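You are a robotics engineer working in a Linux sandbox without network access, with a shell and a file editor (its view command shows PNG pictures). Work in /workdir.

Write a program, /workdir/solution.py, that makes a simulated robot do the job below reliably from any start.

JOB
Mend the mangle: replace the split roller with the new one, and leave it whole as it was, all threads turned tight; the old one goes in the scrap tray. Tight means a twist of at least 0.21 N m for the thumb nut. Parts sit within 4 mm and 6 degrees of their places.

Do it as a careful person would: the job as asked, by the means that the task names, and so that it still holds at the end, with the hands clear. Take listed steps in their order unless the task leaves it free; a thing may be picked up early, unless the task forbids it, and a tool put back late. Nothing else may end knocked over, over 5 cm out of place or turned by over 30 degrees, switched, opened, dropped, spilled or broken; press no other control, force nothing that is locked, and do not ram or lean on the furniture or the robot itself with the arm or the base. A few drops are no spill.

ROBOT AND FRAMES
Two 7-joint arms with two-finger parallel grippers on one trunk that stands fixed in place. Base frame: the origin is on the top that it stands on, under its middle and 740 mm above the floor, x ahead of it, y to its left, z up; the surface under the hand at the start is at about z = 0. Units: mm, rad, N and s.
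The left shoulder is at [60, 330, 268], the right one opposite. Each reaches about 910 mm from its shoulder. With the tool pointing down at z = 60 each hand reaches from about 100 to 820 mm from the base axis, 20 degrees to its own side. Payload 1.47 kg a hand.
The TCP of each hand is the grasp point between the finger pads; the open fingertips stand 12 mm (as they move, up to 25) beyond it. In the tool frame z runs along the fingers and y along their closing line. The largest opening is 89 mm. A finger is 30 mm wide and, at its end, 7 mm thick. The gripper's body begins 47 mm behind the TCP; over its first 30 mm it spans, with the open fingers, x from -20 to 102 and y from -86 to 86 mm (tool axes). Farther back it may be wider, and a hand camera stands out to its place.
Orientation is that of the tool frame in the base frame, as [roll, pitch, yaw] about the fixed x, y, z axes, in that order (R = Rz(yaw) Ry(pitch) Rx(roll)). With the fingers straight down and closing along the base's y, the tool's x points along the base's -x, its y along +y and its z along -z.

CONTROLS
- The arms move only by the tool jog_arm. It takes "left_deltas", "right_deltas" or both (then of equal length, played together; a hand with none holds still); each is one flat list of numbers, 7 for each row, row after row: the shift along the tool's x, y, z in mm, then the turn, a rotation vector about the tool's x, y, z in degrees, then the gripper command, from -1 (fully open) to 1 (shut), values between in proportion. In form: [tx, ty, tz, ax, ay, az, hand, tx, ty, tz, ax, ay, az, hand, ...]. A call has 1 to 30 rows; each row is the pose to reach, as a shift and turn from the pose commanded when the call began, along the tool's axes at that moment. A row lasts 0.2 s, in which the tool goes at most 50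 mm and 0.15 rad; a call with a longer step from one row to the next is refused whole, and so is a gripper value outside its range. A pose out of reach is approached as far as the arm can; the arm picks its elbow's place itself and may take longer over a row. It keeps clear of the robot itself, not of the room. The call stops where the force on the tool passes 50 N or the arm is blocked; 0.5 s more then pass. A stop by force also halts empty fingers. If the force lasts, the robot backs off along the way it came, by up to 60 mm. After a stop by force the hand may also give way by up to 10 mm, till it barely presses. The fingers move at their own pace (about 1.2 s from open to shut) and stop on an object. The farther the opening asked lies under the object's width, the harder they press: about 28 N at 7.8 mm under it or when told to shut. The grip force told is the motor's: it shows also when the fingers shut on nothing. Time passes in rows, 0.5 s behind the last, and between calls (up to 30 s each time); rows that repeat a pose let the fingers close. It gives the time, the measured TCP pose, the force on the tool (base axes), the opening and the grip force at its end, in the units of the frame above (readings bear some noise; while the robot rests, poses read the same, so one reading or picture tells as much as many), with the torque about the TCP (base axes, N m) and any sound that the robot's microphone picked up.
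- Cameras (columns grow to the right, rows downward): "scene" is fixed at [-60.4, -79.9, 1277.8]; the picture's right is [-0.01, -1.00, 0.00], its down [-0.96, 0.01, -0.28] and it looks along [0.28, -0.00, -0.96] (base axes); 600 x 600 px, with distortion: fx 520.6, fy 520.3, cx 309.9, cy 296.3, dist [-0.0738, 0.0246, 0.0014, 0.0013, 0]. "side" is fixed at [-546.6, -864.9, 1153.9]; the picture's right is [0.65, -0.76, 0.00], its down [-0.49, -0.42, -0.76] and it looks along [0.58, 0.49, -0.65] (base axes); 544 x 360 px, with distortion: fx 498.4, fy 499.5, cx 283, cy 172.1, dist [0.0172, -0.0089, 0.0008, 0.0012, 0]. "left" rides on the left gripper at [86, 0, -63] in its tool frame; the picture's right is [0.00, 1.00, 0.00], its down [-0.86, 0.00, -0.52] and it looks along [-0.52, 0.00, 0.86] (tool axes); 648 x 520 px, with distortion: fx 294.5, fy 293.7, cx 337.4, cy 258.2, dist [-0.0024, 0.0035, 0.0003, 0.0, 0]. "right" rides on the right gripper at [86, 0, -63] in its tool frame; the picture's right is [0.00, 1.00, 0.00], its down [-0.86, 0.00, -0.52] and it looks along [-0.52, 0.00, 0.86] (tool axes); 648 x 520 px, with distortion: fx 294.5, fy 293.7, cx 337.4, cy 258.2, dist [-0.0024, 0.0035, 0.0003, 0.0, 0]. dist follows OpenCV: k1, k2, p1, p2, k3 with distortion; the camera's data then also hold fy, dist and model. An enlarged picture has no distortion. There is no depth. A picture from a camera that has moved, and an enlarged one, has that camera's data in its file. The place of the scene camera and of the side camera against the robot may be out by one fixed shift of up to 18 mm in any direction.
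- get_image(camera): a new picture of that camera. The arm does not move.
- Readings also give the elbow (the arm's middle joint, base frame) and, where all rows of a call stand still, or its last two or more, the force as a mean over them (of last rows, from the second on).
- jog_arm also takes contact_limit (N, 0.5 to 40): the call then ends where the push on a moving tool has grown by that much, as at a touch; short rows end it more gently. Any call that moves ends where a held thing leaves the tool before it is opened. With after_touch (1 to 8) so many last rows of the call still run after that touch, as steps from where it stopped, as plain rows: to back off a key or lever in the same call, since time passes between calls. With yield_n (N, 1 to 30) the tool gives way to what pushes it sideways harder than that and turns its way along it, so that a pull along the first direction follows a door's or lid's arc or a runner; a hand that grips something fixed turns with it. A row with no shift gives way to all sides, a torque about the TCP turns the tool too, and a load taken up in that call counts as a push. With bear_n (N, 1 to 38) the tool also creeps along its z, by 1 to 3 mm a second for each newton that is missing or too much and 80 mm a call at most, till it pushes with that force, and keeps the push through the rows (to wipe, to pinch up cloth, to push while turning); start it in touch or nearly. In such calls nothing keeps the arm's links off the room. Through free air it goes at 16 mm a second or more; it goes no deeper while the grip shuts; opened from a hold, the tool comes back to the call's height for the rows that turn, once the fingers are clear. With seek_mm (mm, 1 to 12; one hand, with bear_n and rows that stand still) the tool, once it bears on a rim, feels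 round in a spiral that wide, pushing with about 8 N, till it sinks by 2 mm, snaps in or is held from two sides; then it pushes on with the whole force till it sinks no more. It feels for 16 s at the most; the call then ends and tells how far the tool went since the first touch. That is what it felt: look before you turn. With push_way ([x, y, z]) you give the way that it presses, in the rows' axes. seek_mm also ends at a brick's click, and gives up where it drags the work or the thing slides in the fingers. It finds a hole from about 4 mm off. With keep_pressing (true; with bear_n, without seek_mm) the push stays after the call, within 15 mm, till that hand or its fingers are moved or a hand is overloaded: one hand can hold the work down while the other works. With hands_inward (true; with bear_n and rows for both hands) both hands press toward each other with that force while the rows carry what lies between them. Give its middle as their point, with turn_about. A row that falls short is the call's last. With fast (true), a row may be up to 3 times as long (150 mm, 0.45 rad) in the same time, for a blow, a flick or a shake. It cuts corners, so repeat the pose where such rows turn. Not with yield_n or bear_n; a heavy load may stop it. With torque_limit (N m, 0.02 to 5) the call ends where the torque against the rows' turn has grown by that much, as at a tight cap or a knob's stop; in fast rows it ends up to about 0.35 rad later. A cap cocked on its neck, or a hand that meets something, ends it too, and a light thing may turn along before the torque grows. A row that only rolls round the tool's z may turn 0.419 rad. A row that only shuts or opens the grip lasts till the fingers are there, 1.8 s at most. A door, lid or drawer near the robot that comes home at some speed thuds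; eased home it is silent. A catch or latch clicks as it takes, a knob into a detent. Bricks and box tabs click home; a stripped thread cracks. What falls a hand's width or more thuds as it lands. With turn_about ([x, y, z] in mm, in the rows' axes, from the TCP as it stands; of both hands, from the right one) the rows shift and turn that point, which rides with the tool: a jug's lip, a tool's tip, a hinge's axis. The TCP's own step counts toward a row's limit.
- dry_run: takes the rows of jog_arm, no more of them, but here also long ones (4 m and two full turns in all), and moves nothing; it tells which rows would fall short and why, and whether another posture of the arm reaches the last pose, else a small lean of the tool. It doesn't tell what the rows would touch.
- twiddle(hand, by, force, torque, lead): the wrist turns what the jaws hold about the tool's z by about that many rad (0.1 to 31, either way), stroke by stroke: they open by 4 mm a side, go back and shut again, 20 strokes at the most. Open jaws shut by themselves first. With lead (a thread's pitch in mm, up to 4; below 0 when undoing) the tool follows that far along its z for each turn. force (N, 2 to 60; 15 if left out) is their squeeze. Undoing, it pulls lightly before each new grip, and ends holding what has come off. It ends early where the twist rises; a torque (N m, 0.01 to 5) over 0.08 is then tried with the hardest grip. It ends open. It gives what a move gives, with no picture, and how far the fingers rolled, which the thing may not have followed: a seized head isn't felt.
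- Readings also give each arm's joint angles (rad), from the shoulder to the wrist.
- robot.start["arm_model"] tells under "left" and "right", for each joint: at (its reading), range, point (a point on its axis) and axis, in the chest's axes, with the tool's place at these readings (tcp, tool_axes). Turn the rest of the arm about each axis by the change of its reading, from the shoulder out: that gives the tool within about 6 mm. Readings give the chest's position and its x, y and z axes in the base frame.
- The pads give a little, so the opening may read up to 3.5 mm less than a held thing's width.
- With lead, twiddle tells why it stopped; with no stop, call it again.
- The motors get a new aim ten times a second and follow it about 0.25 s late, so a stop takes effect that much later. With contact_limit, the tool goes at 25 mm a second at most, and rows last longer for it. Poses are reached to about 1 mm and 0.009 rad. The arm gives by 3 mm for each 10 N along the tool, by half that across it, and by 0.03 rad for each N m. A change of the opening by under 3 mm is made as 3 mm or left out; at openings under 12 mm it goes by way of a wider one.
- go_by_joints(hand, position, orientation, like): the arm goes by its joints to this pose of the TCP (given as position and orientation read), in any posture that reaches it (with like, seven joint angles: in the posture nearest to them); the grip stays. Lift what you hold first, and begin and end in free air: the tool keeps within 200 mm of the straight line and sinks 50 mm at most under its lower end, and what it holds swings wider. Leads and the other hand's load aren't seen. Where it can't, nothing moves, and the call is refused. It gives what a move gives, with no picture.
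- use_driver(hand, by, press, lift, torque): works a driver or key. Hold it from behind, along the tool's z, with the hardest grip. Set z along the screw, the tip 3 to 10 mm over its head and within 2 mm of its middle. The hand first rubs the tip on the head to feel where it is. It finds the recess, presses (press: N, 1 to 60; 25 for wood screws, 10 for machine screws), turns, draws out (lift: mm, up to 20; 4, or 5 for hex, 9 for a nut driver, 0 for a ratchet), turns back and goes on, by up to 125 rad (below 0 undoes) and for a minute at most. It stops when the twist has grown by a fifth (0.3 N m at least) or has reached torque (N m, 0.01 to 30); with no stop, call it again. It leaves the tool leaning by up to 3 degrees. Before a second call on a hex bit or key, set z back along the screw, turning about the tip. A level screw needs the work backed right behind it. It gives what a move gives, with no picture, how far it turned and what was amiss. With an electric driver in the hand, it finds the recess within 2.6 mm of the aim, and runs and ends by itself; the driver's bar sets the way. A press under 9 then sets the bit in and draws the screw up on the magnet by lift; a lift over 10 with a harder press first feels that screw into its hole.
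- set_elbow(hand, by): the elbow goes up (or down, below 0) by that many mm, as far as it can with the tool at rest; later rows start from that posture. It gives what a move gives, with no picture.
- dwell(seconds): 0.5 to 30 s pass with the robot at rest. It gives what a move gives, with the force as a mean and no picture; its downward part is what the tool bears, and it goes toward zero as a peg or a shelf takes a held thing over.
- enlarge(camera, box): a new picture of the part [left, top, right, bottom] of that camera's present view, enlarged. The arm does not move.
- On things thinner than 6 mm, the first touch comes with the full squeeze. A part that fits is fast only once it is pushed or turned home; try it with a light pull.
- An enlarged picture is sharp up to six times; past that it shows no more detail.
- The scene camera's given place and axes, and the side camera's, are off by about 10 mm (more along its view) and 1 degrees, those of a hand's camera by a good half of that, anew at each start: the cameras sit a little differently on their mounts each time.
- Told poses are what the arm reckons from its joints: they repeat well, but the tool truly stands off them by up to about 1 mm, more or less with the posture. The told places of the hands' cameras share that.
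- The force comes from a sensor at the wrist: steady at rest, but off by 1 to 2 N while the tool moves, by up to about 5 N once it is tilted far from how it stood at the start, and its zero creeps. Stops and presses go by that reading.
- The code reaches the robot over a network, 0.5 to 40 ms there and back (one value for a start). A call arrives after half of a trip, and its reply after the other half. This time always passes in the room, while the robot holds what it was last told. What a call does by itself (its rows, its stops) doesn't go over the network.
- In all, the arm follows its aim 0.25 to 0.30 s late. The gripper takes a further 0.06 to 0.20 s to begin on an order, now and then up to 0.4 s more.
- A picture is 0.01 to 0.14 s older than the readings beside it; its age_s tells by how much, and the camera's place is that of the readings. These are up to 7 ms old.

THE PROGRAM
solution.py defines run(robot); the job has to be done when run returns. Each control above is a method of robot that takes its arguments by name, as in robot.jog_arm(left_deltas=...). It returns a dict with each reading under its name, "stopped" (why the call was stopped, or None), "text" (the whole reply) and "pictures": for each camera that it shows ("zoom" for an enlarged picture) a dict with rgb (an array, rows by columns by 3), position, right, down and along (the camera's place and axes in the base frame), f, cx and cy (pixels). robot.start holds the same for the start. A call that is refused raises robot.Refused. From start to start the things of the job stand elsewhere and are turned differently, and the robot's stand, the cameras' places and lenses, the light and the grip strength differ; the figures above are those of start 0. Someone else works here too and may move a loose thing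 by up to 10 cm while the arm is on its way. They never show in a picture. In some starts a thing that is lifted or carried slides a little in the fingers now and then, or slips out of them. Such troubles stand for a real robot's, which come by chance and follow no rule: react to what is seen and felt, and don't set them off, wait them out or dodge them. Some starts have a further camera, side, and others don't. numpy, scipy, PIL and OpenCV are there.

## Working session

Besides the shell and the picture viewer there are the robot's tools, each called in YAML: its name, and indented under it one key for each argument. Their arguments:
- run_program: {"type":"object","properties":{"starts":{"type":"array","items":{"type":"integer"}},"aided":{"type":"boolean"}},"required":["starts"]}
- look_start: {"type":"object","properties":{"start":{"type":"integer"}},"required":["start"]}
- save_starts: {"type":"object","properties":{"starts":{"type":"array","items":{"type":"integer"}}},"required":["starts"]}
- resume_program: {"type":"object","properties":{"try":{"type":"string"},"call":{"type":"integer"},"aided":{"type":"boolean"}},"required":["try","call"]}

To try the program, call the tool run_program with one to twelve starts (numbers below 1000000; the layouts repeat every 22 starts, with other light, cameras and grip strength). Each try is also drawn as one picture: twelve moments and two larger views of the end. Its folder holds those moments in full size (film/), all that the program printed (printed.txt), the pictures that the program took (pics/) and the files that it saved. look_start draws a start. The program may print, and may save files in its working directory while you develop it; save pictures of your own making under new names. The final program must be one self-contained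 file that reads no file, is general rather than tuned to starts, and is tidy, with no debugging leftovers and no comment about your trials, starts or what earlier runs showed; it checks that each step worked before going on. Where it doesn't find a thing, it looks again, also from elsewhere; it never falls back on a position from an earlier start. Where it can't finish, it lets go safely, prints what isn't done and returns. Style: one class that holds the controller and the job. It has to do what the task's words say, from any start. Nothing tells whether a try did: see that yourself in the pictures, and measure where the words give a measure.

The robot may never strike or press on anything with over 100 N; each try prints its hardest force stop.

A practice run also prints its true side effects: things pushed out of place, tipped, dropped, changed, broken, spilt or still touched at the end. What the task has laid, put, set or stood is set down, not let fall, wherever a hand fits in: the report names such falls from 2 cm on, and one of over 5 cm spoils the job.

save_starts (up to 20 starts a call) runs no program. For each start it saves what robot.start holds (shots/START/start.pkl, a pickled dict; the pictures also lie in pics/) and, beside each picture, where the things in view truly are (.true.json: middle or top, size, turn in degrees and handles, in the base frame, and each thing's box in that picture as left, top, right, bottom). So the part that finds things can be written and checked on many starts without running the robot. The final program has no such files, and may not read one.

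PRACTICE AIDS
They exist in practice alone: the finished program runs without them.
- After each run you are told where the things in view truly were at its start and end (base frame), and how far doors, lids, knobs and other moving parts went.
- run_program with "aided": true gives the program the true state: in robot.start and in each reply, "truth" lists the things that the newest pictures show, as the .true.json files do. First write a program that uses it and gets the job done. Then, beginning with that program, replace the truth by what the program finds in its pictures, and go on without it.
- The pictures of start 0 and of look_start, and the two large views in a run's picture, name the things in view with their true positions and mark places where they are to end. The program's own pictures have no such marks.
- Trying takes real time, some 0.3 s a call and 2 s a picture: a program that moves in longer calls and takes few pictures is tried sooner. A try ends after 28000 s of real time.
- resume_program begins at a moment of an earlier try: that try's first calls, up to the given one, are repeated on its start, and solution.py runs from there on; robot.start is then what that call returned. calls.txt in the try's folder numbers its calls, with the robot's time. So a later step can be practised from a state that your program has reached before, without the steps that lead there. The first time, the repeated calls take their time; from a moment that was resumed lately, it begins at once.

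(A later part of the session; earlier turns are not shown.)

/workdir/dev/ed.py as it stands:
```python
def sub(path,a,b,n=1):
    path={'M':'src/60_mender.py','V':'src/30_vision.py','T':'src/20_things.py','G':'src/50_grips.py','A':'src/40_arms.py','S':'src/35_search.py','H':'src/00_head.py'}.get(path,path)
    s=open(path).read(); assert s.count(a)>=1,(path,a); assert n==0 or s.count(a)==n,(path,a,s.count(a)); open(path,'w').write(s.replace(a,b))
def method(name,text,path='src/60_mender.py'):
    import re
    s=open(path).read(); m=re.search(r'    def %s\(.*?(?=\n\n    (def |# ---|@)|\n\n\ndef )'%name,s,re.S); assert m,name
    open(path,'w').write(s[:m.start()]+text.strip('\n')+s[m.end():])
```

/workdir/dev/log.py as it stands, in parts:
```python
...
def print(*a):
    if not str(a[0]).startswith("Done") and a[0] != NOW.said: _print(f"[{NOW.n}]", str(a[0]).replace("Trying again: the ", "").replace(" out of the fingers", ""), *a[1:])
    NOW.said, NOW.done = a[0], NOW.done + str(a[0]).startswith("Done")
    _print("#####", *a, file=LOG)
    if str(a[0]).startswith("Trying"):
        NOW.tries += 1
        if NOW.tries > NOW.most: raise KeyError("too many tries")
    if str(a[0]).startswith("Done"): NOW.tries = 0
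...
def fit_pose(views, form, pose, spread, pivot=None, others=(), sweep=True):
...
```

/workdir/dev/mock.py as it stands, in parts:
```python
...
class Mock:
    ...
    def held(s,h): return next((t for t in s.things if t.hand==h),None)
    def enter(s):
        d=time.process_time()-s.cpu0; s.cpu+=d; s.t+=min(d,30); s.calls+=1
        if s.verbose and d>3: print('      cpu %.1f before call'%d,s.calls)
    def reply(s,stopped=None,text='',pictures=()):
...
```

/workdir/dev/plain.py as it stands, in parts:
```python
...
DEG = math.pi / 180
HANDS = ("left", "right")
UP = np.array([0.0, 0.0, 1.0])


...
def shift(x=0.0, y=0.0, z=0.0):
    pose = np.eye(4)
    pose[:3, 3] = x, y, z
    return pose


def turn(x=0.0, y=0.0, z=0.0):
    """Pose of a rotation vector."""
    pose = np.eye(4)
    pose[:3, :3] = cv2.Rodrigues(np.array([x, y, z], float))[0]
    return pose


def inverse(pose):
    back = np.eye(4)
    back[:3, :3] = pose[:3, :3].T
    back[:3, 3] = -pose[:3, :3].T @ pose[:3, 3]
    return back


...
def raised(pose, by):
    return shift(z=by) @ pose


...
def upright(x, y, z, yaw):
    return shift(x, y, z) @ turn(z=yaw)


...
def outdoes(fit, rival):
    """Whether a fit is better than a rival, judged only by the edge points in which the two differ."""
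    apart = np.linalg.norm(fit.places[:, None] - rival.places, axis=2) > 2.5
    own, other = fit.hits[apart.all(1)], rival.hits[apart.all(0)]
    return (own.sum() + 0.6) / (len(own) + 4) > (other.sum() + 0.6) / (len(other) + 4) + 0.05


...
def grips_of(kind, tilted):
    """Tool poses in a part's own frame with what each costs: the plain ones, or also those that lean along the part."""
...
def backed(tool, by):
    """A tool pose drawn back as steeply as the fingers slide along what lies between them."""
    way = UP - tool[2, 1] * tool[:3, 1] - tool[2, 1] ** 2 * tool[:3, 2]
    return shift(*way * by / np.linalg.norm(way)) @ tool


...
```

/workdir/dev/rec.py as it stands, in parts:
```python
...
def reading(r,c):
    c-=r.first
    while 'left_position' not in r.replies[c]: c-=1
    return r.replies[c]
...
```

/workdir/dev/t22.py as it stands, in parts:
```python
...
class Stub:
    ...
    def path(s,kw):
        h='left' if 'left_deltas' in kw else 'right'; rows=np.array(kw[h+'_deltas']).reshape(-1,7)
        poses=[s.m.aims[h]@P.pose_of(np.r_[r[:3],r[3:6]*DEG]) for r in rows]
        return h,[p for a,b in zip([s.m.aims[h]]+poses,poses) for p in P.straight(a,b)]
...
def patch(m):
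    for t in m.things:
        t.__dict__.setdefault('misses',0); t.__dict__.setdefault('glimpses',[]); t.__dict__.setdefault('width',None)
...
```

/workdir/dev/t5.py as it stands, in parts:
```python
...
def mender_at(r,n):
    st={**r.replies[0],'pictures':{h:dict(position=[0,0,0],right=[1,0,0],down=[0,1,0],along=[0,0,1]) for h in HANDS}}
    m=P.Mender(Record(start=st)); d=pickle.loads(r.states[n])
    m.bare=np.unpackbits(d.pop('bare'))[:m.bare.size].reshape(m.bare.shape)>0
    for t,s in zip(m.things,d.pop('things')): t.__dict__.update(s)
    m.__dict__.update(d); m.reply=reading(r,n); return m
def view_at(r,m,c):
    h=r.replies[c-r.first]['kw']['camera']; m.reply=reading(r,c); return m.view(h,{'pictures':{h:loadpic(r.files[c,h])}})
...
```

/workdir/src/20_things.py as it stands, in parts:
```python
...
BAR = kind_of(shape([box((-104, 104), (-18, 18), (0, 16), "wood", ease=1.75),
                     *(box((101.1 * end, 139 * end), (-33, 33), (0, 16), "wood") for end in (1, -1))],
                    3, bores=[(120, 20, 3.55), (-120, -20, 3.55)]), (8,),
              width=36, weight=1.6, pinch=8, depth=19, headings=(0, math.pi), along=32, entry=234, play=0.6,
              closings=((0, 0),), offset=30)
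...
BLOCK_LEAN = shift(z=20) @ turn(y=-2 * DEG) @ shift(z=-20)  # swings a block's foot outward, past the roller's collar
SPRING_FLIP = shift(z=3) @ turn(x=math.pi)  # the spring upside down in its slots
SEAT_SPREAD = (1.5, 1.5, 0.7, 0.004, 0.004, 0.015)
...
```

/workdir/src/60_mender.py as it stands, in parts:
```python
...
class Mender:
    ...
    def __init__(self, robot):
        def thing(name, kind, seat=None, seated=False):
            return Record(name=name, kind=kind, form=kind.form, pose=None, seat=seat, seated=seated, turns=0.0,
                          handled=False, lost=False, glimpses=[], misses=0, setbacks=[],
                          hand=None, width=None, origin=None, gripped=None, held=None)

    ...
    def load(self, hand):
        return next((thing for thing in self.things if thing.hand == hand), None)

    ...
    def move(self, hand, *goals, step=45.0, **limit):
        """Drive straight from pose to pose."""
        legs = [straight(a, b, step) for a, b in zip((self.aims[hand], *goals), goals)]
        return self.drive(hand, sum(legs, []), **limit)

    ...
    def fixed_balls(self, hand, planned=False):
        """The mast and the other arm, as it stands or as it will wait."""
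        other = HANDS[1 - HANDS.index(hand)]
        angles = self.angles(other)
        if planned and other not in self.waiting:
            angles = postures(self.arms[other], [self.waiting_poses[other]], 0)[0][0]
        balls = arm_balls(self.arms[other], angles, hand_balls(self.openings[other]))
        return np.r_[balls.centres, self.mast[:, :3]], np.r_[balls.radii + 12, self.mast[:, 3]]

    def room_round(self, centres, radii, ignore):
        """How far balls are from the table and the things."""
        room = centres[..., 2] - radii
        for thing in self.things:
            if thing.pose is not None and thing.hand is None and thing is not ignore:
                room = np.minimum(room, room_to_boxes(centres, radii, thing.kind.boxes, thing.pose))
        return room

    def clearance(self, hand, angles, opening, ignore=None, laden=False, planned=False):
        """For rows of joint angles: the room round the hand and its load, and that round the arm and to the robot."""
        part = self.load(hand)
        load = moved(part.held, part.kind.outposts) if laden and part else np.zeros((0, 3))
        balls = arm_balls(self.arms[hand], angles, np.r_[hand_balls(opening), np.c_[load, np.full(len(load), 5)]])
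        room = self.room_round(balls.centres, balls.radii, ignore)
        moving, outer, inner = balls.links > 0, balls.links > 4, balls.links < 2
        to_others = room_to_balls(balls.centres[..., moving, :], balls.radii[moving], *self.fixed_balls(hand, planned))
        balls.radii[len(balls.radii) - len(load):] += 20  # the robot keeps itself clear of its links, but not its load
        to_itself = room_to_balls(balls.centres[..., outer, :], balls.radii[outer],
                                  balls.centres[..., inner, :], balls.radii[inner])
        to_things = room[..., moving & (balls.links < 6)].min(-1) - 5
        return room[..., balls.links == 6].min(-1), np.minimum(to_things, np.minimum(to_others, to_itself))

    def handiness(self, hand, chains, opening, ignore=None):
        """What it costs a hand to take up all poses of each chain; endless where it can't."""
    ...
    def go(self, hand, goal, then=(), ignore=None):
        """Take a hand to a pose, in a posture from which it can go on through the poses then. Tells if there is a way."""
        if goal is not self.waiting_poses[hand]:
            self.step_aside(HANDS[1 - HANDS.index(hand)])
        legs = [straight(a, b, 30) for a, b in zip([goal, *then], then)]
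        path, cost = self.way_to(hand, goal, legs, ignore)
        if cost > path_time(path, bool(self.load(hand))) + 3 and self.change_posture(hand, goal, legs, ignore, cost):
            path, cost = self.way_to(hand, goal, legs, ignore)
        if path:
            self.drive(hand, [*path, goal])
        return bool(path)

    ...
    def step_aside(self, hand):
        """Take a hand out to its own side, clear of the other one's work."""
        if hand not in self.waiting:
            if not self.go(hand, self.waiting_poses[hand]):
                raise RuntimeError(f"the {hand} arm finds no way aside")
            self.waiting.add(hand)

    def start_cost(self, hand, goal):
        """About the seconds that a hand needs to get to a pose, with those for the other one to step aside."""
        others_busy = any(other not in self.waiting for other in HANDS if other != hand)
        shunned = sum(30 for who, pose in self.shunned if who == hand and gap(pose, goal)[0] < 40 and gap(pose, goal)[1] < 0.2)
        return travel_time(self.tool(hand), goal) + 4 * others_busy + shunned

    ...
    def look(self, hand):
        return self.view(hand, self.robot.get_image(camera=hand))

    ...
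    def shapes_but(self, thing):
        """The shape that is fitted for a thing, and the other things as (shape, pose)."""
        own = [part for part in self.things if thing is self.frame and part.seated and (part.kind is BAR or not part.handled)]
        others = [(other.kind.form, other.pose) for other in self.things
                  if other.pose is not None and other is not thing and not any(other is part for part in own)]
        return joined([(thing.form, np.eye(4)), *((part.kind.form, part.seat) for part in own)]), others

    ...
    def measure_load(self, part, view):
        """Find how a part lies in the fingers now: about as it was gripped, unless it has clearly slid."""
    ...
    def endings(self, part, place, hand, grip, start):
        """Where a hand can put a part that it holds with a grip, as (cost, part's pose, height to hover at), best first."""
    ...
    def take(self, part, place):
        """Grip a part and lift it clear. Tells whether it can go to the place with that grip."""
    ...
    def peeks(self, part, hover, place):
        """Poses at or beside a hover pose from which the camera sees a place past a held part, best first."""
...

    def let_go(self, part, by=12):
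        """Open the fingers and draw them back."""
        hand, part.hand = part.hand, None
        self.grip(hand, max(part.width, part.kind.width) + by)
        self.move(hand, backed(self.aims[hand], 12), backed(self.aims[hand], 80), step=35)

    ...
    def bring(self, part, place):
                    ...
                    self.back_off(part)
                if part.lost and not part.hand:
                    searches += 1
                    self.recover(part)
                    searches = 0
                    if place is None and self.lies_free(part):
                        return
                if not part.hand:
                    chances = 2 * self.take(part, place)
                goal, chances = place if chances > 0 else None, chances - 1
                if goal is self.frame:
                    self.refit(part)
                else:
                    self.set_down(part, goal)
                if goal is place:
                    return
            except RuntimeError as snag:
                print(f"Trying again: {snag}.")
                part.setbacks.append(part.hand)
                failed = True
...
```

```bash
cd /workdir; sed -n 45,110p src/10_solids.py; cat src/30_vision.py; sed -n '/^def is_level/,$p' src/35_search.py
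```

```text
def resting(form, pose):
    """A pose raised or lowered till a shape touches the table."""
    return raised(pose, -moved(pose, form.corners)[:, 2].min())


def shape(solids, spacing, bores=()):
    """A thing made of convex bodies, with points along its edges. A bore (x, y, radius) adds the rims of a hole
    that goes through it from top to bottom."""
    marks = []
    for body in solids:
        found = []
        for (a, b), normals in body.edges:
            length = np.linalg.norm(b - a)
            count = round(length / spacing + 0.3)
            for share in (np.arange(count) + 0.5) / count:
                found.append([a + share * (b - a), (b - a) / length, *normals])
        found = np.array(found)
        for other in solids:
            if other is not body:
                found = found[depth_in(other, found[:, 0]) < -0.05]
        marks.append(found)
    corners = np.concatenate([body.corners for body in solids])
    for (x, y, radius), (z, out) in itertools.product(bores, ((corners[:, 2].max(), UP), (corners[:, 2].min(), -UP))):
        marks.append([[(x + radius * math.cos(a), y + radius * math.sin(a), z), (-math.sin(a), math.cos(a), 0), out, out]
                      for a in np.arange(16) * math.pi / 8])
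    marks = np.concatenate(marks)
    bend = (marks[:, 2] * marks[:, 3]).sum(1)
    return Record(solids=solids, points=marks[:, 0], tangents=marks[:, 1], normals=marks[:, 2:],
                  sharp=(bend < 0.5) | (bend > 0.99999), corners=corners)


def inner_points(form):
    """Points scattered through the bodies of a shape that have a colour."""
    points = np.random.default_rng(0).uniform(form.corners.min(0), form.corners.max(0), (9000, 3))
    return points[np.any([depth_in(body, points) > 0.8 for body in form.solids if body.colour], axis=0)]


def outposts_of(points, count=40):
    """Those of the points that lie as far from each other as they can."""
    chosen, apart = [], np.linalg.norm(points - points.mean(0), axis=1)
    for _ in range(count):
        chosen.append(points[apart.argmax()])
        apart = np.linalg.norm(points[:, None] - chosen, axis=2).min(1)
    return np.array(chosen)


def joined(things):
    """One shape made of several, given as (shape, pose)."""
    solids = []
    for form, pose in things:
        for body in form.solids:
            normals = body.planes[:, :3] @ pose[:3, :3].T
            solids.append(Record(planes=np.c_[normals, body.planes[:, 3] - normals @ pose[:3, 3]], radius=body.radius,
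                                 middle=moved(pose, body.middle), corners=moved(pose, body.corners), colour=body.colour))
    return Record(solids=solids, corners=np.concatenate([body.corners for body in solids]),
                  points=np.concatenate([moved(pose, form.points) for form, pose in things]),
                  tangents=np.concatenate([form.tangents @ pose[:3, :3].T for form, pose in things]),
                  normals=np.concatenate([form.normals @ pose[:3, :3].T for form, pose in things]),
                  sharp=np.concatenate([form.sharp for form, _ in things]))


# --------------------------------------------------------------------------------------------- vision

def camera_of(picture):
    """The told pose of a picture's camera."""
    pose = shift(*picture["position"])
    pose[:3, :3] = Rotation.from_matrix(np.array([picture[axis] for axis in ("right", "down", "along")]).T).as_matrix()
    return pose


def view_of(picture):
    """A picture without distortion."""
    rgb = np.ascontiguousarray(picture["rgb"][:, :, :3], np.uint8)
    lens = np.array([[picture["f"], 0, picture["cx"]], [0, picture.get("fy", picture["f"]), picture["cy"]], [0, 0, 1.0]])
    if np.any(picture.get("dist", 0)):
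        maps = cv2.initUndistortRectifyMap(lens, np.array(picture["dist"], float), None, lens, rgb.shape[1::-1], cv2.CV_32F)
        rgb = cv2.remap(rgb, *maps, cv2.INTER_CUBIC, borderMode=cv2.BORDER_REPLICATE)
    tone = np.sqrt(cv2.GaussianBlur(rgb.astype(np.float32), (0, 0), 0.7) + 12) * 22
    return Record(rgb=rgb, tone=tone, lens=lens, size=np.array(rgb.shape[1::-1]))


def project(view, points):
    """Pixels and depths of points."""
    local = moved(inverse(view.pose), points)
    depth = local[..., 2]
    return local[..., :2] / np.maximum(depth, 1)[..., None] * view.lens[[0, 1], [0, 1]] + view.lens[:2, 2], depth


def in_picture(view, points, border=2):
    pixels, depth = project(view, points)
    return (depth > 20) & (pixels >= border).all(-1) & (pixels <= view.size - 1 - border).all(-1)


def hidden(eye, points, things):
    """Which points are hidden from the eye by things, given as (shape, pose)."""
    covered = np.zeros(len(points), bool)
    for form, pose in things:
        back = inverse(pose)
        start, rays = moved(back, eye), (points - eye) @ back[:3, :3].T
        lengths = np.linalg.norm(rays, axis=1)
        for body in form.solids:
            offset = body.middle - start
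            near = np.flatnonzero(~covered & (offset @ offset - (rays @ offset / lengths) ** 2 < body.radius ** 2))
            if len(near):
                speed = rays[near] @ body.planes[:, :3].T
                speed[np.abs(speed) < 1e-9] = 1e-9
                cross = -(body.planes[:, :3] @ start + body.planes[:, 3]) / speed
                enter = np.where(speed < 0, cross, 0).max(1)
                leave = np.minimum(np.where(speed > 0, cross, 1).min(1), 1)
                covered[near[(leave - enter) * lengths[near] > 0.6]] = True
    return covered


def behind_robot(view, points):
    rays, centres = points - view.pose[:3, 3], view.balls.centres - view.pose[:3, 3]
    lengths = np.linalg.norm(rays, axis=1, keepdims=True)
    along = np.clip(rays @ centres.T / lengths, 0, lengths)
    return ((centres ** 2).sum(1) - 2 * along * (rays @ centres.T) / lengths + along ** 2 < view.balls.radii ** 2).any(1)


def visible_edges(view, form, pose, others=()):
    """The edge points of a shape that a view shows, and the direction across the edge in the picture."""
    eye = moved(inverse(pose), view.pose[:3, 3])
    sight = eye - form.points
    facing = np.einsum("nij,nj->ni", form.normals, sight / np.linalg.norm(sight, axis=1)[:, None])
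    outline = (facing[:, 0] > 0) != (facing[:, 1] > 0)
    index = np.flatnonzero(outline | form.sharp & (facing.min(1) > 0.1))
    points = moved(pose, form.points[index])
    keep = in_picture(view, points, 4)
    index, points = index[keep], points[keep]
    keep = ~hidden(view.pose[:3, 3], points, [(form, pose), *others, *view.covers]) & ~behind_robot(view, points)
    index, points = index[keep], points[keep]
    pixels = project(view, points)[0]
    along = project(view, points + 0.1 * form.tangents[index] @ pose[:3, :3].T)[0] - pixels
    along /= np.linalg.norm(along, axis=1)[:, None] + 1e-12
    return Record(index=index, points=points, pixels=pixels, along=along, across=along[:, ::-1] * [1, -1],
                  outline=outline[index])


def edge_profiles(view, edges, reach):
    """Strength of the change of colour across each edge point, at offsets from -reach to reach pixels."""
    steps = np.arange(-reach - 1, reach + 2)
    line = edges.pixels[:, None] + edges.across[:, None] * steps[None, :, None]
    colours = sum(cv2.remap(view.tone, (line + edges.along[:, None] * side).astype(np.float32), None, cv2.INTER_LINEAR,
                            borderMode=cv2.BORDER_REPLICATE) for side in (-2, -1, 0, 1, 2)) / 5
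    return np.linalg.norm(colours[:, 2:] - colours[:, :-2], axis=2) / 2


def edge_peaks(profiles):
    """Offsets and strengths of the three strongest edges in each profile."""
    left, middle, right = profiles[:, :-2], profiles[:, 1:-1], profiles[:, 2:]
    peaks = np.where((middle > left) & (middle >= right), middle, 0)
    offsets = 0.5 * (left - right) / np.minimum(left + right - 2 * middle, -1e-6)
    offsets += np.arange(peaks.shape[1]) - peaks.shape[1] // 2
    best = np.argsort(-peaks, axis=1)[:, :3]
    return np.take_along_axis(offsets, best, 1), np.take_along_axis(peaks, best, 1)


def edge_slopes(view, edges, pivot):
    """How many pixels each edge point moves across its edge for a small shift and turn in the pivot's axes."""
    local = moved(inverse(view.pose), edges.points)
    focal = view.lens[[0, 1], [0, 1]] * edges.across / local[:, 2:]
    slope = np.c_[focal, -(focal * local[:, :2]).sum(1) / local[:, 2]] @ view.pose[:3, :3].T @ pivot[:3, :3]
    return np.c_[slope, np.cross(moved(inverse(pivot), edges.points), slope)]


def sweep_edges(views, form, pose, pivot, spread, others):
    """The shift and turn within about the spread that lays most edge points on edges of the pictures."""
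    tables = []
    for view in views:
        edges = visible_edges(view, form, pose, others)
        if len(edges.index) >= 8:
            slopes = edge_slopes(view, edges, pivot) * spread
            reach = int(np.clip(2 * np.median(np.linalg.norm(slopes, axis=1)) + 3, 4, 70))
            strength = edge_profiles(view, edges, reach)
            strength = strength / (strength + 0.5 * strength.max(1, keepdims=True) + 6) * (0.5 + edges.outline[:, None])
            every = 1 + len(slopes) // 300
            tables.append((slopes[::every], strength[::every].astype(np.float32), reach))
    random = np.random.default_rng(0)
    best = np.zeros((1, 6))
    for scale, count in ((0.8, 3000), (0.35, 1500), (0.15, 1000), (0.06, 600)) if tables else ():
        tries = np.r_[best, best[random.integers(len(best), size=count)] + random.normal(size=(count, 6)) * scale]
        score = -0.004 * (tries ** 2).sum(1)
        for slopes, strength, reach in tables:
            soft = cv2.GaussianBlur(strength, (0, 1), max(0.5, 0.16 * scale * reach))
            soft -= soft.mean(1, keepdims=True)
            soft[:, [0, -1]] = 0
            columns = np.clip(np.rint(tries @ slopes.T).astype(int) + reach, 0, 2 * reach)
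            score += soft[np.arange(len(slopes)), columns].mean(1) / len(tables)
        best = tries[np.argsort(-score)[:max(1, count // 100)]]
    return best[0] * spread


def fit_pose(views, form, pose, spread, pivot=None, others=(), sweep=True):
    """Lay a shape on the edges in the views. The spread tells how far the pose may be off, as a shift along and a
    turn about the axes of the pivot. Gives the pose, the share of the outline that lies on edges, how many points
    of the outline are in sight, and the information matrix of the fit."""
    pivot = shift(*pose[:3, 3]) if pivot is None else pivot
    spread = np.asarray(spread, float) + 1e-6
    inner = inverse(pivot) @ pose
    six = sweep_edges(views, form, pose, pivot, spread, others) if sweep else np.zeros(6)
    fit = Record(pose=pose, share=0.0, count=0, information=np.eye(6) * 1e-9, places=np.zeros((0, 3)), hits=np.zeros(0))
    for width in (3.0, 2.0, 1.2, 0.8, 0.8):
        pose = pivot @ pose_of(six) @ inner
        rows = []
        for number, view in enumerate(views):
            edges = visible_edges(view, form, pose, others)
            if len(edges.index):
                rows.append((edge_slopes(view, edges, pivot @ shift(*six[:3])), edges.outline,
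                             np.c_[edges.pixels, np.full(len(edges.index), 100 * number)],
                             *edge_peaks(edge_profiles(view, edges, int(2.5 * width) + 2))))
        if not rows:
            return fit
        slopes, outline, places, offsets, strengths = (np.concatenate(column) for column in zip(*rows))
        trust = np.clip((strengths - 2) / 8, 0, 1) * np.sqrt(strengths / (strengths.max(1, keepdims=True) + 1e-6))
        step = np.zeros(6)
        for _ in range(4):
            weights = trust * np.exp(-0.5 * ((offsets - (slopes @ step)[:, None]) / width) ** 2)
            pick = weights.argmax(1)[:, None]
            miss = np.take_along_axis(offsets, pick, 1)[:, 0]
            weight = np.take_along_axis(weights, pick, 1)[:, 0] * np.where(outline, 1.0, 0.4)
            information = slopes.T @ (slopes * weight[:, None]) * 0.5
            step = np.linalg.solve(information + np.diag(spread ** -2.0), slopes.T @ (weight * miss) * 0.5 - six / spread ** 2)
        six = six_of(shift(*(six + step)[:3]) @ turn(*step[3:]) @ turn(*six[3:]))
        hits = ((np.abs(offsets - (slopes @ step)[:, None]) < 1.0) & (strengths > 4)).any(1)
        fit = Record(pose=pivot @ pose_of(six) @ inner, share=hits[outline].sum() / max(1, outline.sum()),
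                     count=int(outline.sum()), information=information, places=places, hits=hits)
    return fit


def outdoes(fit, rival):
    """Whether a fit is better than a rival, judged only by the edge points in which the two differ."""
    apart = np.linalg.norm(fit.places[:, None] - rival.places, axis=2) > 2.5
    own, other = fit.hits[apart.all(1)], rival.hits[apart.all(0)]
    return (own.sum() + 0.6) / (len(own) + 4) > (other.sum() + 0.6) / (len(other) + 4) + 0.05


def is_level(kind, pose):
    return gap(pose, levelled(kind, pose))[1] < 0.1


def settled(kind, pose):
    """A measured pose made plausible: a part that all but touches the table lies on it."""
    if kind is ROLLER:
        pose = pose @ turn(x=-math.atan2(pose[2, 1], pose[2, 2]))
    if moved(pose, kind.form.corners)[:, 2].min() > 2:
        return pose
    return resting(kind.form, levelled(kind, pose) if kind.brass and is_level(kind, pose) else pose)


def is_at_rest(kind, pose):
    return any(np.allclose(pose[2], rest[2], atol=0.01) for rest in kind.rests)


def twins_of(kind, pose):
    """The pose, if any, in which a part that lies at rest shows almost the same outline, though it is the other way round."""
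    if kind is NUT and is_at_rest(kind, pose):
        return [resting(kind.form, pose @ shift(z=22) @ turn(y=math.pi))]
    return [pose @ turn(z=math.pi)] * bool(kind is BLOCK and is_at_rest(kind, pose) and tilt(pose) < 2 and abs(pose[2, 0]) < 0.1)


def spreads_of(kind, guess):
    """How far a guessed pose may be off in a rough fit, or None if it needs none, and in the fine one."""
    if kind is FRAME:
        return None, [15, 15, 6, 0.012, 0.012, 0.08]
    if kind is ROLLER:
        return None, [8, 6, 6, 0.001, 0.06, 0.06]
    if kind is TRAY or kind is REST or kind is LEAFLET:
        return [20, 20, 1.5, 0.003, 0.003, 0.08], [8, 8, 2, 0.005, 0.005, 0.04]
    if is_at_rest(kind, guess):
        return None, [8, 8, 0, 0, 0, 0.06] if is_long(kind) else [3, 3, 0, 0, 0, 0.25]
    if is_long(kind):
        return [10, 10, 8, 0.25, 0.06, 0.06], [4, 3, 3, 0.1, 0.02, 0.02]
    return None, [2.5, 2.5, 2.5, 0.15, 0.15, 0.15]
```

```bash
cd /workdir; grep -n "#####\|find top bar" runs/037_start150/log.txt | cut -c1-200 | head -50; cat dev/t21.py
```

```text
78:##### Done: take off the first thumb nut.
111:##### Done: take off the second thumb nut.
125:##### Trying again: the top bar has slipped out of the fingers.
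132:      find top bar True 260 [99] (315.8 -40.2 0.0 | -0.0 -0.0 116.7) was (301.3 -50.0 0.0 | 0.0 0.0 99.3) shares [0.83, 0.28]
139:      find top bar True 150 [102] (313.3 -48.7 14.7 | 0.1 0.4 116.3) was (315.8 -40.2 0.0 | -0.0 -0.0 116.7) shares [1.0, 0.33, 0.32]
143:      find top bar True 150 [105] (313.2 -48.7 14.6 | -0.1 0.4 116.3) was (313.3 -48.7 14.7 | 0.1 0.4 116.3) shares [1.0, 0.35]
161:##### Done: take off the top bar.
183:##### Done: take off the leaf spring.
208:##### Done: take off the first bearing block.
230:##### Done: take off the second bearing block.
269:##### Done: scrap the split roller.
325:##### Done: put in the new roller.
359:##### Done: put back the second bearing block.
389:##### Done: put back the first bearing block.
423:##### Done: put back the leaf spring.
427:      find top bar True 150 [304] (520.6 -59.9 0.0 | -0.0 -0.0 99.2) was (520.0 -60.0 0.0 | 0.0 0.0 99.2) shares [0.99]
546:##### Trying again: the top bar won't go into its seat.
660:##### Trying again: the top bar won't go into its seat.
676:      find top bar True 150 [480] (520.6 -59.6 0.0 | 0.0 -0.0 99.3) was (520.0 -60.0 0.0 | 0.0 0.0 98.9) shares [0.99]
795:##### Trying again: the top bar won't go into its seat.
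909:##### Trying again: the top bar won't go into its seat.
925:      find top bar True 150 [656] (519.4 -59.9 0.0 | -0.0 -0.0 98.7) was (520.0 -60.0 0.0 | 0.0 0.0 98.9) shares [0.97]
1044:##### Trying again: the top bar won't go into its seat.
1158:##### Trying again: the top bar won't go into its seat.
1187:##### ABORT KeyError: 'too many tries'
1188:##### steps 11/14 cpu 56
import sys,warnings,glob,time,re; warnings.simplefilter('ignore'); sys.path.insert(0,'/workdir/dev')
from t5 import *
out=[]; ims=[]
for d in sorted(sum((glob.glob('/workdir/runs/%s_*'%k) for k in ('020','022','033','034','037')),[])):
    run=d.split('/')[-1]
    try: r=load(run)
    except Exception as e: continue
    best={}
    for f in r.fits:
        if f['name']=='NUT' and f['who'] in('fitted','has_stayed') and f['pose'][2,3]<20 and abs(f['pose'][2,2])>0.95 and f['share']>0.7:
            for w in f['views']:
                if w[0] and f['share']>best.get(w[0],(0,))[0] and len(w[3])>20: best[w[0]]=(f['share'],f,w)
    for c,(s,f,w) in sorted(best.items()):
        try: v=view_of(loadpic(r.files[c,w[1]])); v.pose=w[2]; x=reading(r,c)
        except Exception: continue
        v.covers=[(finger_shape(np.clip(x[w[1]+'_width'],0,89)),tool_of(x,w[1]))]; v.balls=Record(centres=np.array([[0,0,-5000.]]),radii=np.ones(1))
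        fs=[fit_pose([v],NUT.form,upright(*f['pose'][:2,3],0,0)@NUT.rests[k],[3,3,0,0,0,0.25]) for k in(0,2)]
        a,b=fs; apart=np.linalg.norm(a.places[:,None]-b.places,axis=2)>2.5
        own,oth=a.hits[apart.all(1)],b.hits[apart.all(0)]
        q,dd=project(v,f['pose'][:3,3]*(1,1,0)+(0,0,10)); S=64; k=S/2/(22*v.lens[0,0]/dd)
        im=cv2.warpAffine(v.rgb,np.array([[k,0,S/2-k*q[0]],[0,k,S/2-k*q[1]]]),(S,S),flags=cv2.INTER_CUBIC)
        out.append((run[:3]+run[-3:],c,dd,a.share,b.share,own.sum(),len(own),oth.sum(),len(oth),im))
pickle.dump(out,open('/tmp/nuts.pkl','wb'))
out=[o for o in out if max(o[3:5])>0.78]; out.sort(key=lambda o:o[5]-0.3*o[6]-o[7]+0.3*o[8])
print(len(out))
for i,o in enumerate(out[:72]): print(i,o[0],o[1],'d%.0f up %.2f dn %.2f'%o[2:5],'%d/%d %d/%d'%o[5:9],'%.1f'%(o[5]-0.3*o[6]-o[7]+0.3*o[8]))
sheet([o[-1] for o in out[:72]],12)
```

```bash
cd /workdir; python3 - <<'E'
import sys; sys.path.insert(0,'dev')
from ed import sub
sub('T','''SPRING_FLIP = ''','''BAR_FLIP = shift(z=16) @ turn(x=math.pi)  # the bar upside down: only its holes tell, and they miss the studs
SPRING_FLIP = ''')
sub('M','''    def room_round(self, centres, radii, ignore):
        """How far balls are from the table and the things."""
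        room = centres[..., 2] - radii
        for thing in self.things:
            if thing.pose is not None and thing.hand is None and thing is not ignore:
''','''    def room_round(self, centres, radii, *ignored):
        """How far balls are from the table and the things."""
        room = centres[..., 2] - radii
        for thing in self.things:
            if thing.pose is not None and not any(thing is other for other in ignored):
''')
sub('M','room = self.room_round(balls.centres, balls.radii, ignore)','room = self.room_round(balls.centres, balls.radii, ignore, part)')
sub('M','''        other = HANDS[1 - HANDS.index(hand)]
        angles = self.angles(other)''','''        other = OTHER[hand]
        angles = self.angles(other)''')
sub('M','self.step_aside(HANDS[1 - HANDS.index(hand)])','self.step_aside(OTHER[hand])')
sub('M','''        others_busy = any(other not in self.waiting for other in HANDS if other != hand)
''','')
sub('M','4 * others_busy + shunned','4 * (OTHER[hand] not in self.waiting) + shunned')
sub('H','''HANDS = ("left", "right")
''','''HANDS = ("left", "right")
OTHER = {"left": "right", "right": "left"}
''')
sub('M','''    def let_go(self, part, by=12):''','''    def is_upside_down(self, part):
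        """Whether the holes show that the held bar is the wrong way up."""
        view, others = self.look(part.hand), self.shapes_but(part)[1]
        self.measure_load(part, view)
        wrong, right = (fit_pose([view], part.form, pose, SEAT_SPREAD, others=others) for pose in (part.pose @ BAR_FLIP, part.pose))
        return not part.lost and outdoes(wrong, right)

    def turn_over(self, part):
        """Hold the bar on edge between the arms and pass it to the other hand, which takes it from its other face."""
        giver, taker = part.hand, OTHER[part.hand]
        grip = max((grip for grip, _ in grips_of(BAR, False)), key=lambda grip: abs((part.held @ BAR_FLIP @ grip)[0, 3]))
        reach = part.held @ BAR_FLIP @ grip
        meetings = [upright(x, 0, z, yaw) @ turn(x=self.arms[giver].mirror * math.pi / 2) @ turn(z=spin) @ inverse(part.held)
                    for x, z, yaw, spin in itertools.product((340, 420, 500), (260, 340, 420), (-0.4, 0, 0.4), (0, math.pi))]
        self.openings[taker] = BAR.width + 20
        costs = self.handiness(giver, [[tool] for tool in meetings], BAR.width + 12) + np.array(meetings)[:, 2, 3] / 100
        costs += self.handiness(taker, [[backed(tool @ reach, by) for by in (80, 0)] for tool in meetings], BAR.width + 20, part)
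        for index in np.argsort(costs)[:min(8, np.isfinite(costs).sum())]:
            if self.go(giver, meetings[index]):
                self.waiting.add(giver)
                if self.go(taker, backed(meetings[index] @ reach, 80), [meetings[index] @ reach], part):
                    break
        else:
            raise RuntimeError(f"the hands find no place to pass the {part.name}")
        fit = fit_pose([self.look(taker)], part.form, part.pose @ BAR_FLIP, [5, 3, 4, 0.015, 0.05, 0.015])
        tool = fit.pose @ grip
        if fit.share > 0.5 and not self.move(taker, backed(tool, 30), tool, step=5, contact_limit=5):
            self.grip(taker, 0)
        if not abs(self.reply[taker + "_width"] - BAR.width) < 4:
            self.grip(taker, BAR.width + 20)
            self.move(taker, backed(self.aims[taker], 80))
            raise RuntimeError(f"the {taker} hand missed the {part.name}")
        self.let_go(part)
        part.hand, part.gripped, part.held, part.pose, part.origin = taker, inverse(grip), inverse(grip), fit.pose, None

    def let_go(self, part, by=12):''')
sub('M','''                    chances = 2 * self.take(part, place)
''','''                    chances = 2 * self.take(part, place)
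                if chances > 0 and part.kind is BAR and place and self.is_upside_down(part):
                    self.turn_over(part)
''')
E
python3 dev/build.py; cat dev/slip.py; cat dev/build.py; cat dev/log.py
```

```text
NOW.most, NOW.longest = 5, 2400
class Slipper:
    def __init__(s, robot):
        s.r, s.start, s.Refused = robot, robot.start, robot.Refused
        s.rng = np.random.default_rng(int(robot.start["pictures"]["left"]["rgb"].sum())); s.n = 0
    def __getattr__(s, name): return getattr(s.r, name)
    def jog_arm(s, **kw):
        hand = "left" if "left_deltas" in kw else "right"; part = NOW.mender.load(hand); rows = np.array(kw[hand + "_deltas"]).reshape(-1, 7)
        if part and not part.seated and np.abs(rows[:, :3]).max() > 5 and "contact_limit" not in kw and NOW.tries < 2:
            hit = np.flatnonzero(s.rng.random(len(rows)) < 0.022)
            if len(hit):
                k = hit[0]; rows = rows[:min(30, k + 4)].copy(); rows[max(0, k - 1):, 6] = 1 - (part.kind.width + 8) / 44.5
                r = s.r.jog_arm(**{hand + "_deltas": rows.ravel().tolist()})
                r = s.r.jog_arm(**{hand + "_deltas": [0, 0, 0, 0, 0, 0, 1]})
                print("FORCED SLIP", part.name, r[hand + "_position"], r[hand + "_width"])
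                if r[hand + "_width"] < part.kind.width - 6: r["stopped"] = "the held thing left the tool"
                return r
        return s.r.jog_arm(**kw)
_run = run
def run(robot): _run(Slipper(robot))
import glob,sys
s=''.join(open(f).read().rstrip('\n')+'\n\n\n' for f in sorted(glob.glob('/workdir/src/*.py'))).rstrip('\n')+'\n'
open('/workdir/dev/plain.py','w').write(s)
for f in sys.argv[1:]: s+='\n\n'+open(f'/workdir/dev/{f}.py').read()
open('/workdir/solution.py','w').write(s)
import pickle, sys, time, traceback, warnings
warnings.simplefilter("ignore")
np.set_printoptions(precision=2, suppress=True, linewidth=250)
LOG = open("log.txt", "w", buffering=1)
FITS, REPLIES, STATES, NOW = [], [], {}, Record(n=0, pic=0, cpu=time.process_time(), total=0.0, mender=None, tries=0, said="", done=0, most=5, longest=1400)
KINDS = dict(FRAME=FRAME, NUT=NUT, BAR=BAR, SPRING=SPRING, BLOCK=BLOCK, ROLLER=ROLLER, TRAY=TRAY, REST=REST, LEAFLET=LEAFLET)
CAM = shift(86.25, 0, -63.2) @ turn(z=math.pi / 2) @ turn(x=-31.12 * DEG)
_print = print
def print(*a):
    if not str(a[0]).startswith("Done") and a[0] != NOW.said: _print(f"[{NOW.n}]", str(a[0]).replace("Trying again: the ", "").replace(" out of the fingers", ""), *a[1:])
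    NOW.said, NOW.done = a[0], NOW.done + str(a[0]).startswith("Done")
    _print("#####", *a, file=LOG)
    if str(a[0]).startswith("Trying"):
        NOW.tries += 1
        if NOW.tries > NOW.most: raise KeyError("too many tries")
    if str(a[0]).startswith("Done"): NOW.tries = 0
def note(*a): _print("     ", *a, file=LOG)
def callers(n=3):
    return ">".join([f.name for f in traceback.extract_stack()[:-2] if f.name not in ("jog", "drive", "<module>", "run", "mend", "call", "<genexpr>", "wrapped_", "found_")][-n:])
def brief(pose):
    e = Rotation.from_matrix(pose[:3, :3]).as_euler("xyz", degrees=True)
    return "(%.1f %.1f %.1f | %.1f %.1f %.1f)" % (*pose[:3, 3], *e)
def state_of(m):
    d = {k: v for k, v in m.__dict__.items() if k in ("openings", "mounts", "doubt", "shunned", "waiting", "arms", "aims")}
    d["bare"] = np.packbits(m.bare)
    d["things"] = [{k: v for k, v in t.__dict__.items() if k not in ("kind", "form")} for t in m.things]
    return pickle.dumps(d)
class Logged:
    def __init__(self, robot):
        self.r, self.start, self.Refused = robot, robot.start, robot.Refused
        REPLIES.append({k: v for k, v in robot.start.items() if k != "pictures"})
        for p in robot.start.get("pictures", {}).values(): p["call"] = NOW.n
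    def __getattr__(self, name):
        def call(**kw):
            cpu = time.process_time() - NOW.cpu; NOW.total += cpu
            hand = kw.get("hand") or kw.get("camera") or ("left" if "left_deltas" in kw else "right")
            if NOW.mender is not None and (name == "get_image" or "contact_limit" in kw or True): STATES[NOW.n] = state_of(NOW.mender)
            NOW.n += 1
            if NOW.mender is not None and NOW.mender.reply.get("t", 0) - self.start.get("t", 0) > NOW.longest: raise KeyError("too long")
            try: r = getattr(self.r, name)(**kw)
            except self.Refused as e:
                note("REFUSED", name, e); raise
            REPLIES.append({**{k: v for k, v in r.items() if k not in ("pictures",)}, "name": name, "kw": kw})
            for p in r.get("pictures", {}).values(): p["call"] = NOW.n
            rows = np.array(kw.get(hand + "_deltas", [])).reshape(-1, 7)
            extra = {k: v for k, v in kw.items() if "limit" in k or k in ("bear_n", "seek_mm", "yield_n")}
            if name == "dry_run": s = f"{len(rows)} rows " + ("SHORT " + r["text"][:300].replace("\n", "|") if "fall short" in r["text"] else "ok")
            elif name == "get_image":
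                s = ""
            else:
                o = np.degrees(r[hand + "_orientation"])
                s = (f"{len(rows)}r {rows[-1, :6].round(1).tolist()} " if len(rows) else "") + f"{extra or ''} -> {r[hand + '_position']} ({o[0] % 360 - 180:.1f} {o[1]:.1f} {o[2]:.1f}) F{r.get(hand + '_mean force', r[hand + '_force'])} T{r[hand + '_ft_torque']} w{r[hand + '_width']} {str(r['stopped'] or '').replace('stopped in row ', 'STOP ')[:(7 if 'as much as was asked' in str(r['stopped']) else 400)]}"
                odd = [l for l in r.get("text", "").split("\n") if ("out of reach" in l or not l.startswith(("t:", "left", "right", "chest", "stops so", "head pan"))) and l.strip() and not r["stopped"] and name != "get_image"]
                if odd: s += " TEXT " + "|".join(odd)[:400]
            _print(f"{NOW.n} t{r.get('t', 0):.0f}" + (f" cpu{cpu:.1f}" if cpu > 0.5 else ""), hand[0].upper(), name[:4], callers(2), s, file=LOG)
            if name == "get_image" and "truth" in r: note("truth", [(t["name"][-6:], t.get("centre", t.get("top")), t.get("yaw")) for t in r["truth"] if t["name"][-5:] not in ("scrap",) and "crank" not in t["name"]])
            NOW.cpu = time.process_time()
            return r
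        return call
_view_of, _fit_pose = view_of, fit_pose
def view_of(picture):
    view = _view_of(picture); view.call = picture.get("call"); view.picture = {k: v for k, v in picture.items() if k != "rgb"}
    return view
def fit_pose(views, form, pose, spread, pivot=None, others=(), sweep=True):
    fit = _fit_pose(views, form, pose, spread, pivot, others, sweep)
    name = next((k for k, kind in KINDS.items() if kind.form.solids[0].radius == form.solids[0].radius), "?")
    six = six_of(inverse(pose) @ fit.pose)
    if callers(1) != "fitted": note("fit", callers(1), name, [v.call for v in views], brief(fit.pose), "moved", six[:3], six[3:] / DEG, "share %.2f n %d" % (fit.share, fit.count))
    edges = [visible_edges(v, form, fit.pose, others) for v in views]
    FITS.append(dict(n=NOW.n, name=name, who=callers(1), guess=pose, pose=fit.pose, share=fit.share, count=fit.count, spread=spread, pivot=pivot,
                     views=[(v.call, v.hand, v.pose, e.pixels.astype(np.float32), e.outline) for v, e in zip(views, edges)]))
    return fit
_mm = Mender.measure_mangle
def wrapped_(self, view):
    seen = _mm(self, view)
    six = six_of(inverse(CAM) @ self.mounts[view.hand])
    note("mangle", brief(self.frame.pose), "seen", seen, "mount", six[:3], six[3:] / DEG)
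    return seen
Mender.measure_mangle = wrapped_
_find = Mender.find
def found_(self, thing, views, radius=None):
    first, before = len(FITS), thing.pose
    ok = _find(self, thing, views, radius)
    note("find", thing.name, ok, radius, [v.call for v in views][-3:], brief(thing.pose) if ok else "", "was", None if before is None else brief(before), "shares", sorted({round(float(f["share"]), 2) for f in FITS[first:]})[::-1][:3])
    return ok
Mender.find = found_
def restore(m, blob):
    d = pickle.loads(blob)
    m.bare = np.unpackbits(d.pop("bare"))[:m.bare.size].reshape(m.bare.shape) > 0
    for t, s in zip(m.things, d.pop("things")): t.__dict__.update(s)
    m.__dict__.update(d)
def body(m): m.mend()
def run(robot):
    try:
        NOW.mender = Mender(Logged(robot))
        body(NOW.mender)
    except Exception:
        note(traceback.format_exc()); print("ABORT", traceback.format_exc().splitlines()[-1])
    finally:
        print("steps %d/14 cpu %.0f" % (NOW.done, NOW.total))
        pickle.dump(dict(fits=FITS, replies=REPLIES, states=STATES), open("record.pkl", "wb"))
```

```bash
cd /workdir; python3 - <<'E'
import sys; sys.path.insert(0,'dev')
from ed import sub
sub('M','''        self.let_go(part)
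        part.hand, part.gripped, part.held, part.pose, part.origin = taker, inverse(grip), inverse(grip), fit.pose, None

    def let_go(self, part, by=12):
        """Open the fingers and draw them back."""
        hand, part.hand = part.hand, None
        self.grip(hand, max(part.width, part.kind.width) + by)
        self.move(hand, backed(self.aims[hand], 12), backed(self.aims[hand], 80), step=35)
''','''        part.hand, part.gripped, part.held, part.pose, part.origin = taker, inverse(grip), inverse(grip), fit.pose, None
        self.withdraw(giver, BAR.width + 20)

    def withdraw(self, hand, opening):
        """Open the fingers and draw them back."""
        self.grip(hand, opening)
        self.move(hand, backed(self.aims[hand], 12), backed(self.aims[hand], 80), step=35)

    def let_go(self, part, by=12):
        hand, part.hand = part.hand, None
        self.withdraw(hand, max(part.width, part.kind.width) + by)
''')
sub('M','''            self.grip(taker, BAR.width + 20)
            self.move(taker, backed(self.aims[taker], 80))
''','''            self.withdraw(taker, BAR.width + 20)
''')
E
python3 dev/build.py; cat > dev/t23.py <<'E'
from t22 import *
import re
def patch2(m):
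    patch(m)
    for t in m.things: t.__dict__.setdefault('setbacks',[])
tot=0
for run in sys.argv[1:]:
    r=load(run); held=[]
    for n in sorted(r.states):
        t=pickle.loads(r.states[n])['things'][6]
        if t['hand'] and not t['seated'] and t['origin'] is not None: held.append(n)
    n=held[1]+1
    m=mender_at(r,n); patch2(m); st=Stub(m,verbose=len(sys.argv)<4); part=m.things[6]
    views=[c for (c,h) in r.files if h==part.hand and c>n]; v=view_at(r,m,min(views)); others=m.shapes_but(part)[1]
    m.reply=reading(r,min(views)); pose=m.tool(part.hand)@part.held
    a,b=(P.fit_pose([v],part.form,p,P.SEAT_SPREAD) for p in (pose@P.BAR_FLIP,pose))
    apart=np.linalg.norm(a.places[:,None]-b.places,axis=2)>2.5; own,oth=a.hits[apart.all(1)],b.hits[apart.all(0)]
    print(run,n,part.hand,'wrong %d/%d right %d/%d'%(own.sum(),len(own),oth.sum(),len(oth)),P.outdoes(a,b))
    m.reply=reading(r,n); m.look=lambda h:None; fp=P.fit_pose; P.fit_pose=lambda v,f,pose,*a,**k:Record(pose=pose,share=1)
    g=m.grip
    def grip(h,o):
        g(h,o); m.reply[h+'_width']=o or 35.5
    m.grip=grip; t=time.time()
    try:
        m.turn_over(part); t1=st.t
        grip_=P.inverse(part.held); went=False
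        for _,end,hover in m.endings(part,m.frame,part.hand,grip_,m.tool(part.hand))[:8]:
            chain=[P.raised(end@grip_,hover),end@grip_]
            if any(m.go(part.hand,s,chain,part) for s in m.peeks(part,chain[0],m.frame)): went=True; break
        print('    passed %.0f s, onward'%t1,went,'%.0f s'%st.t,'cpu %.1f'%(time.time()-t))
    except RuntimeError as e: print('   ',e)
    P.fit_pose=fp
E
cd dev; python3 t23.py 037_start150 037_start151; python3 t23.py 037_start149 037_start15{2,3,4,5,6,7,8,9}
```

```text
037_start150 112 right wrong 4/16 right 0/16 True
    jog right 24 (540.0 -12.4 260.0 | -90.0 0.0 22.9) [ 0.49  0.69 -0.49  1.63  1.61  1.99 -0.73] True
    jog left 26 (435.1 71.4 260.0 | -90.0 0.0 -157.1) [-0.5  -0.27  0.68  2.76  2.13  1.39  2.16] True
    jog left 18 (466.2 -2.3 260.0 | -90.0 0.0 -157.1) [-0.43 -0.06  0.83  2.57  2.28  1.17  2.05] True
    jog left 1 (466.2 -2.3 260.0 | -90.0 0.0 -157.1) [-0.43 -0.06  0.83  2.57  2.28  1.17  2.05] True
    jog right 1 (540.0 -12.4 260.0 | -90.0 0.0 22.9) [ 0.49  0.69 -0.49  1.63  1.61  1.99 -0.73] True
    jog right 3 (571.1 -86.1 260.0 | -90.0 0.0 22.9) [ 0.34  0.79 -0.52  1.49  1.58  2.13 -0.71] True
    jog right 28 (249.8 -580.0 450.0 | 180.0 0.0 -100.0) [-0.28 -0.52 -0.4   1.83 -0.2   1.8   1.06] True
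    jog left 26 (250.7 -20.0 280.9 | 180.0 -0.0 99.2) [-0.15 -0.57  0.99  2.14  0.48  1.36  2.39] True
    passed 18 s, onward True 29 s cpu 1.4
037_start151 257 right wrong 0/17 right 7/16 False
    jog right 24 (540.0 -12.4 260.0 | -90.0 0.0 22.9) [-0.41  0.77  0.73  1.66  1.05  1.45 -0.63] True
    jog left 26 (435.1 71.4 260.0 | -90.0 0.0 -157.1) [-0.53 -0.27  0.7   2.76  2.13  1.4   2.16] True
    jog left 16 (466.2 -2.3 260.0 | -90.0 0.0 -157.1) [-0.46 -0.06  0.86  2.57  2.28  1.17  2.05] True
    jog left 1 (466.2 -2.3 260.0 | -90.0 0.0 -157.1) [-0.46 -0.06  0.86  2.57  2.28  1.17  2.05] True
    jog right 1 (540.0 -12.4 260.0 | -90.0 0.0 22.9) [-0.41  0.77  0.73  1.66  1.05  1.45 -0.63] True
    jog right 3 (571.1 -86.1 260.0 | -90.0 0.0 22.9) [-0.48  0.83  0.67  1.52  0.97  1.6  -0.58] True
    jog right 28 (250.0 -580.2 450.0 | -180.0 0.0 -100.0) [-1.5  -0.51  0.37  1.83  0.18  1.79  0.61] True
    jog left 6 (462.6 0.7 440.0 | -90.0 0.0 -157.1) [-0.39 -0.55  0.69  2.44  2.14  1.14  2.7 ] True
    joints left (282.8 -140.0 440.0 | 180.0 0.0 -71.4) [ 1.68  0.33 -0.78  1.09  0.24  1.81 -0.26] dev 98 sink 9
    jog left 6 (285.2 -145.0 281.0 | 180.0 0.0 -71.4) [ 1.83  0.22 -0.78  1.69  0.16  1.3  -0.23] True
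    passed 17 s, onward True 31 s cpu 1.2
037_start149 339 left wrong 0/16 right 5/16 False
    passed 18 s, onward True 29 s cpu 1.5
037_start152 264 left wrong 0/16 right 5/16 False
    passed 18 s, onward True 30 s cpu 1.4
037_start153 300 left wrong 0/32 right 17/32 False
    passed 17 s, onward True 29 s cpu 1.2
037_start154 315 left wrong 0/16 right 4/16 False
    passed 17 s, onward True 29 s cpu 1.3
037_start155 321 left wrong 0/23 right 5/23 False
    passed 18 s, onward True 30 s cpu 1.3
037_start156 273 left wrong 0/23 right 9/21 False
    passed 18 s, onward False 18 s cpu 0.7
037_start157 318 left wrong 0/19 right 7/17 False
    passed 20 s, onward True 31 s cpu 1.4
037_start158 268 left wrong 0/16 right 2/16 False
    passed 17 s, onward True 29 s cpu 1.1
037_start159 265 right wrong 0/1 right 0/1 False
    passed 19 s, onward True 29 s cpu 1.7
```

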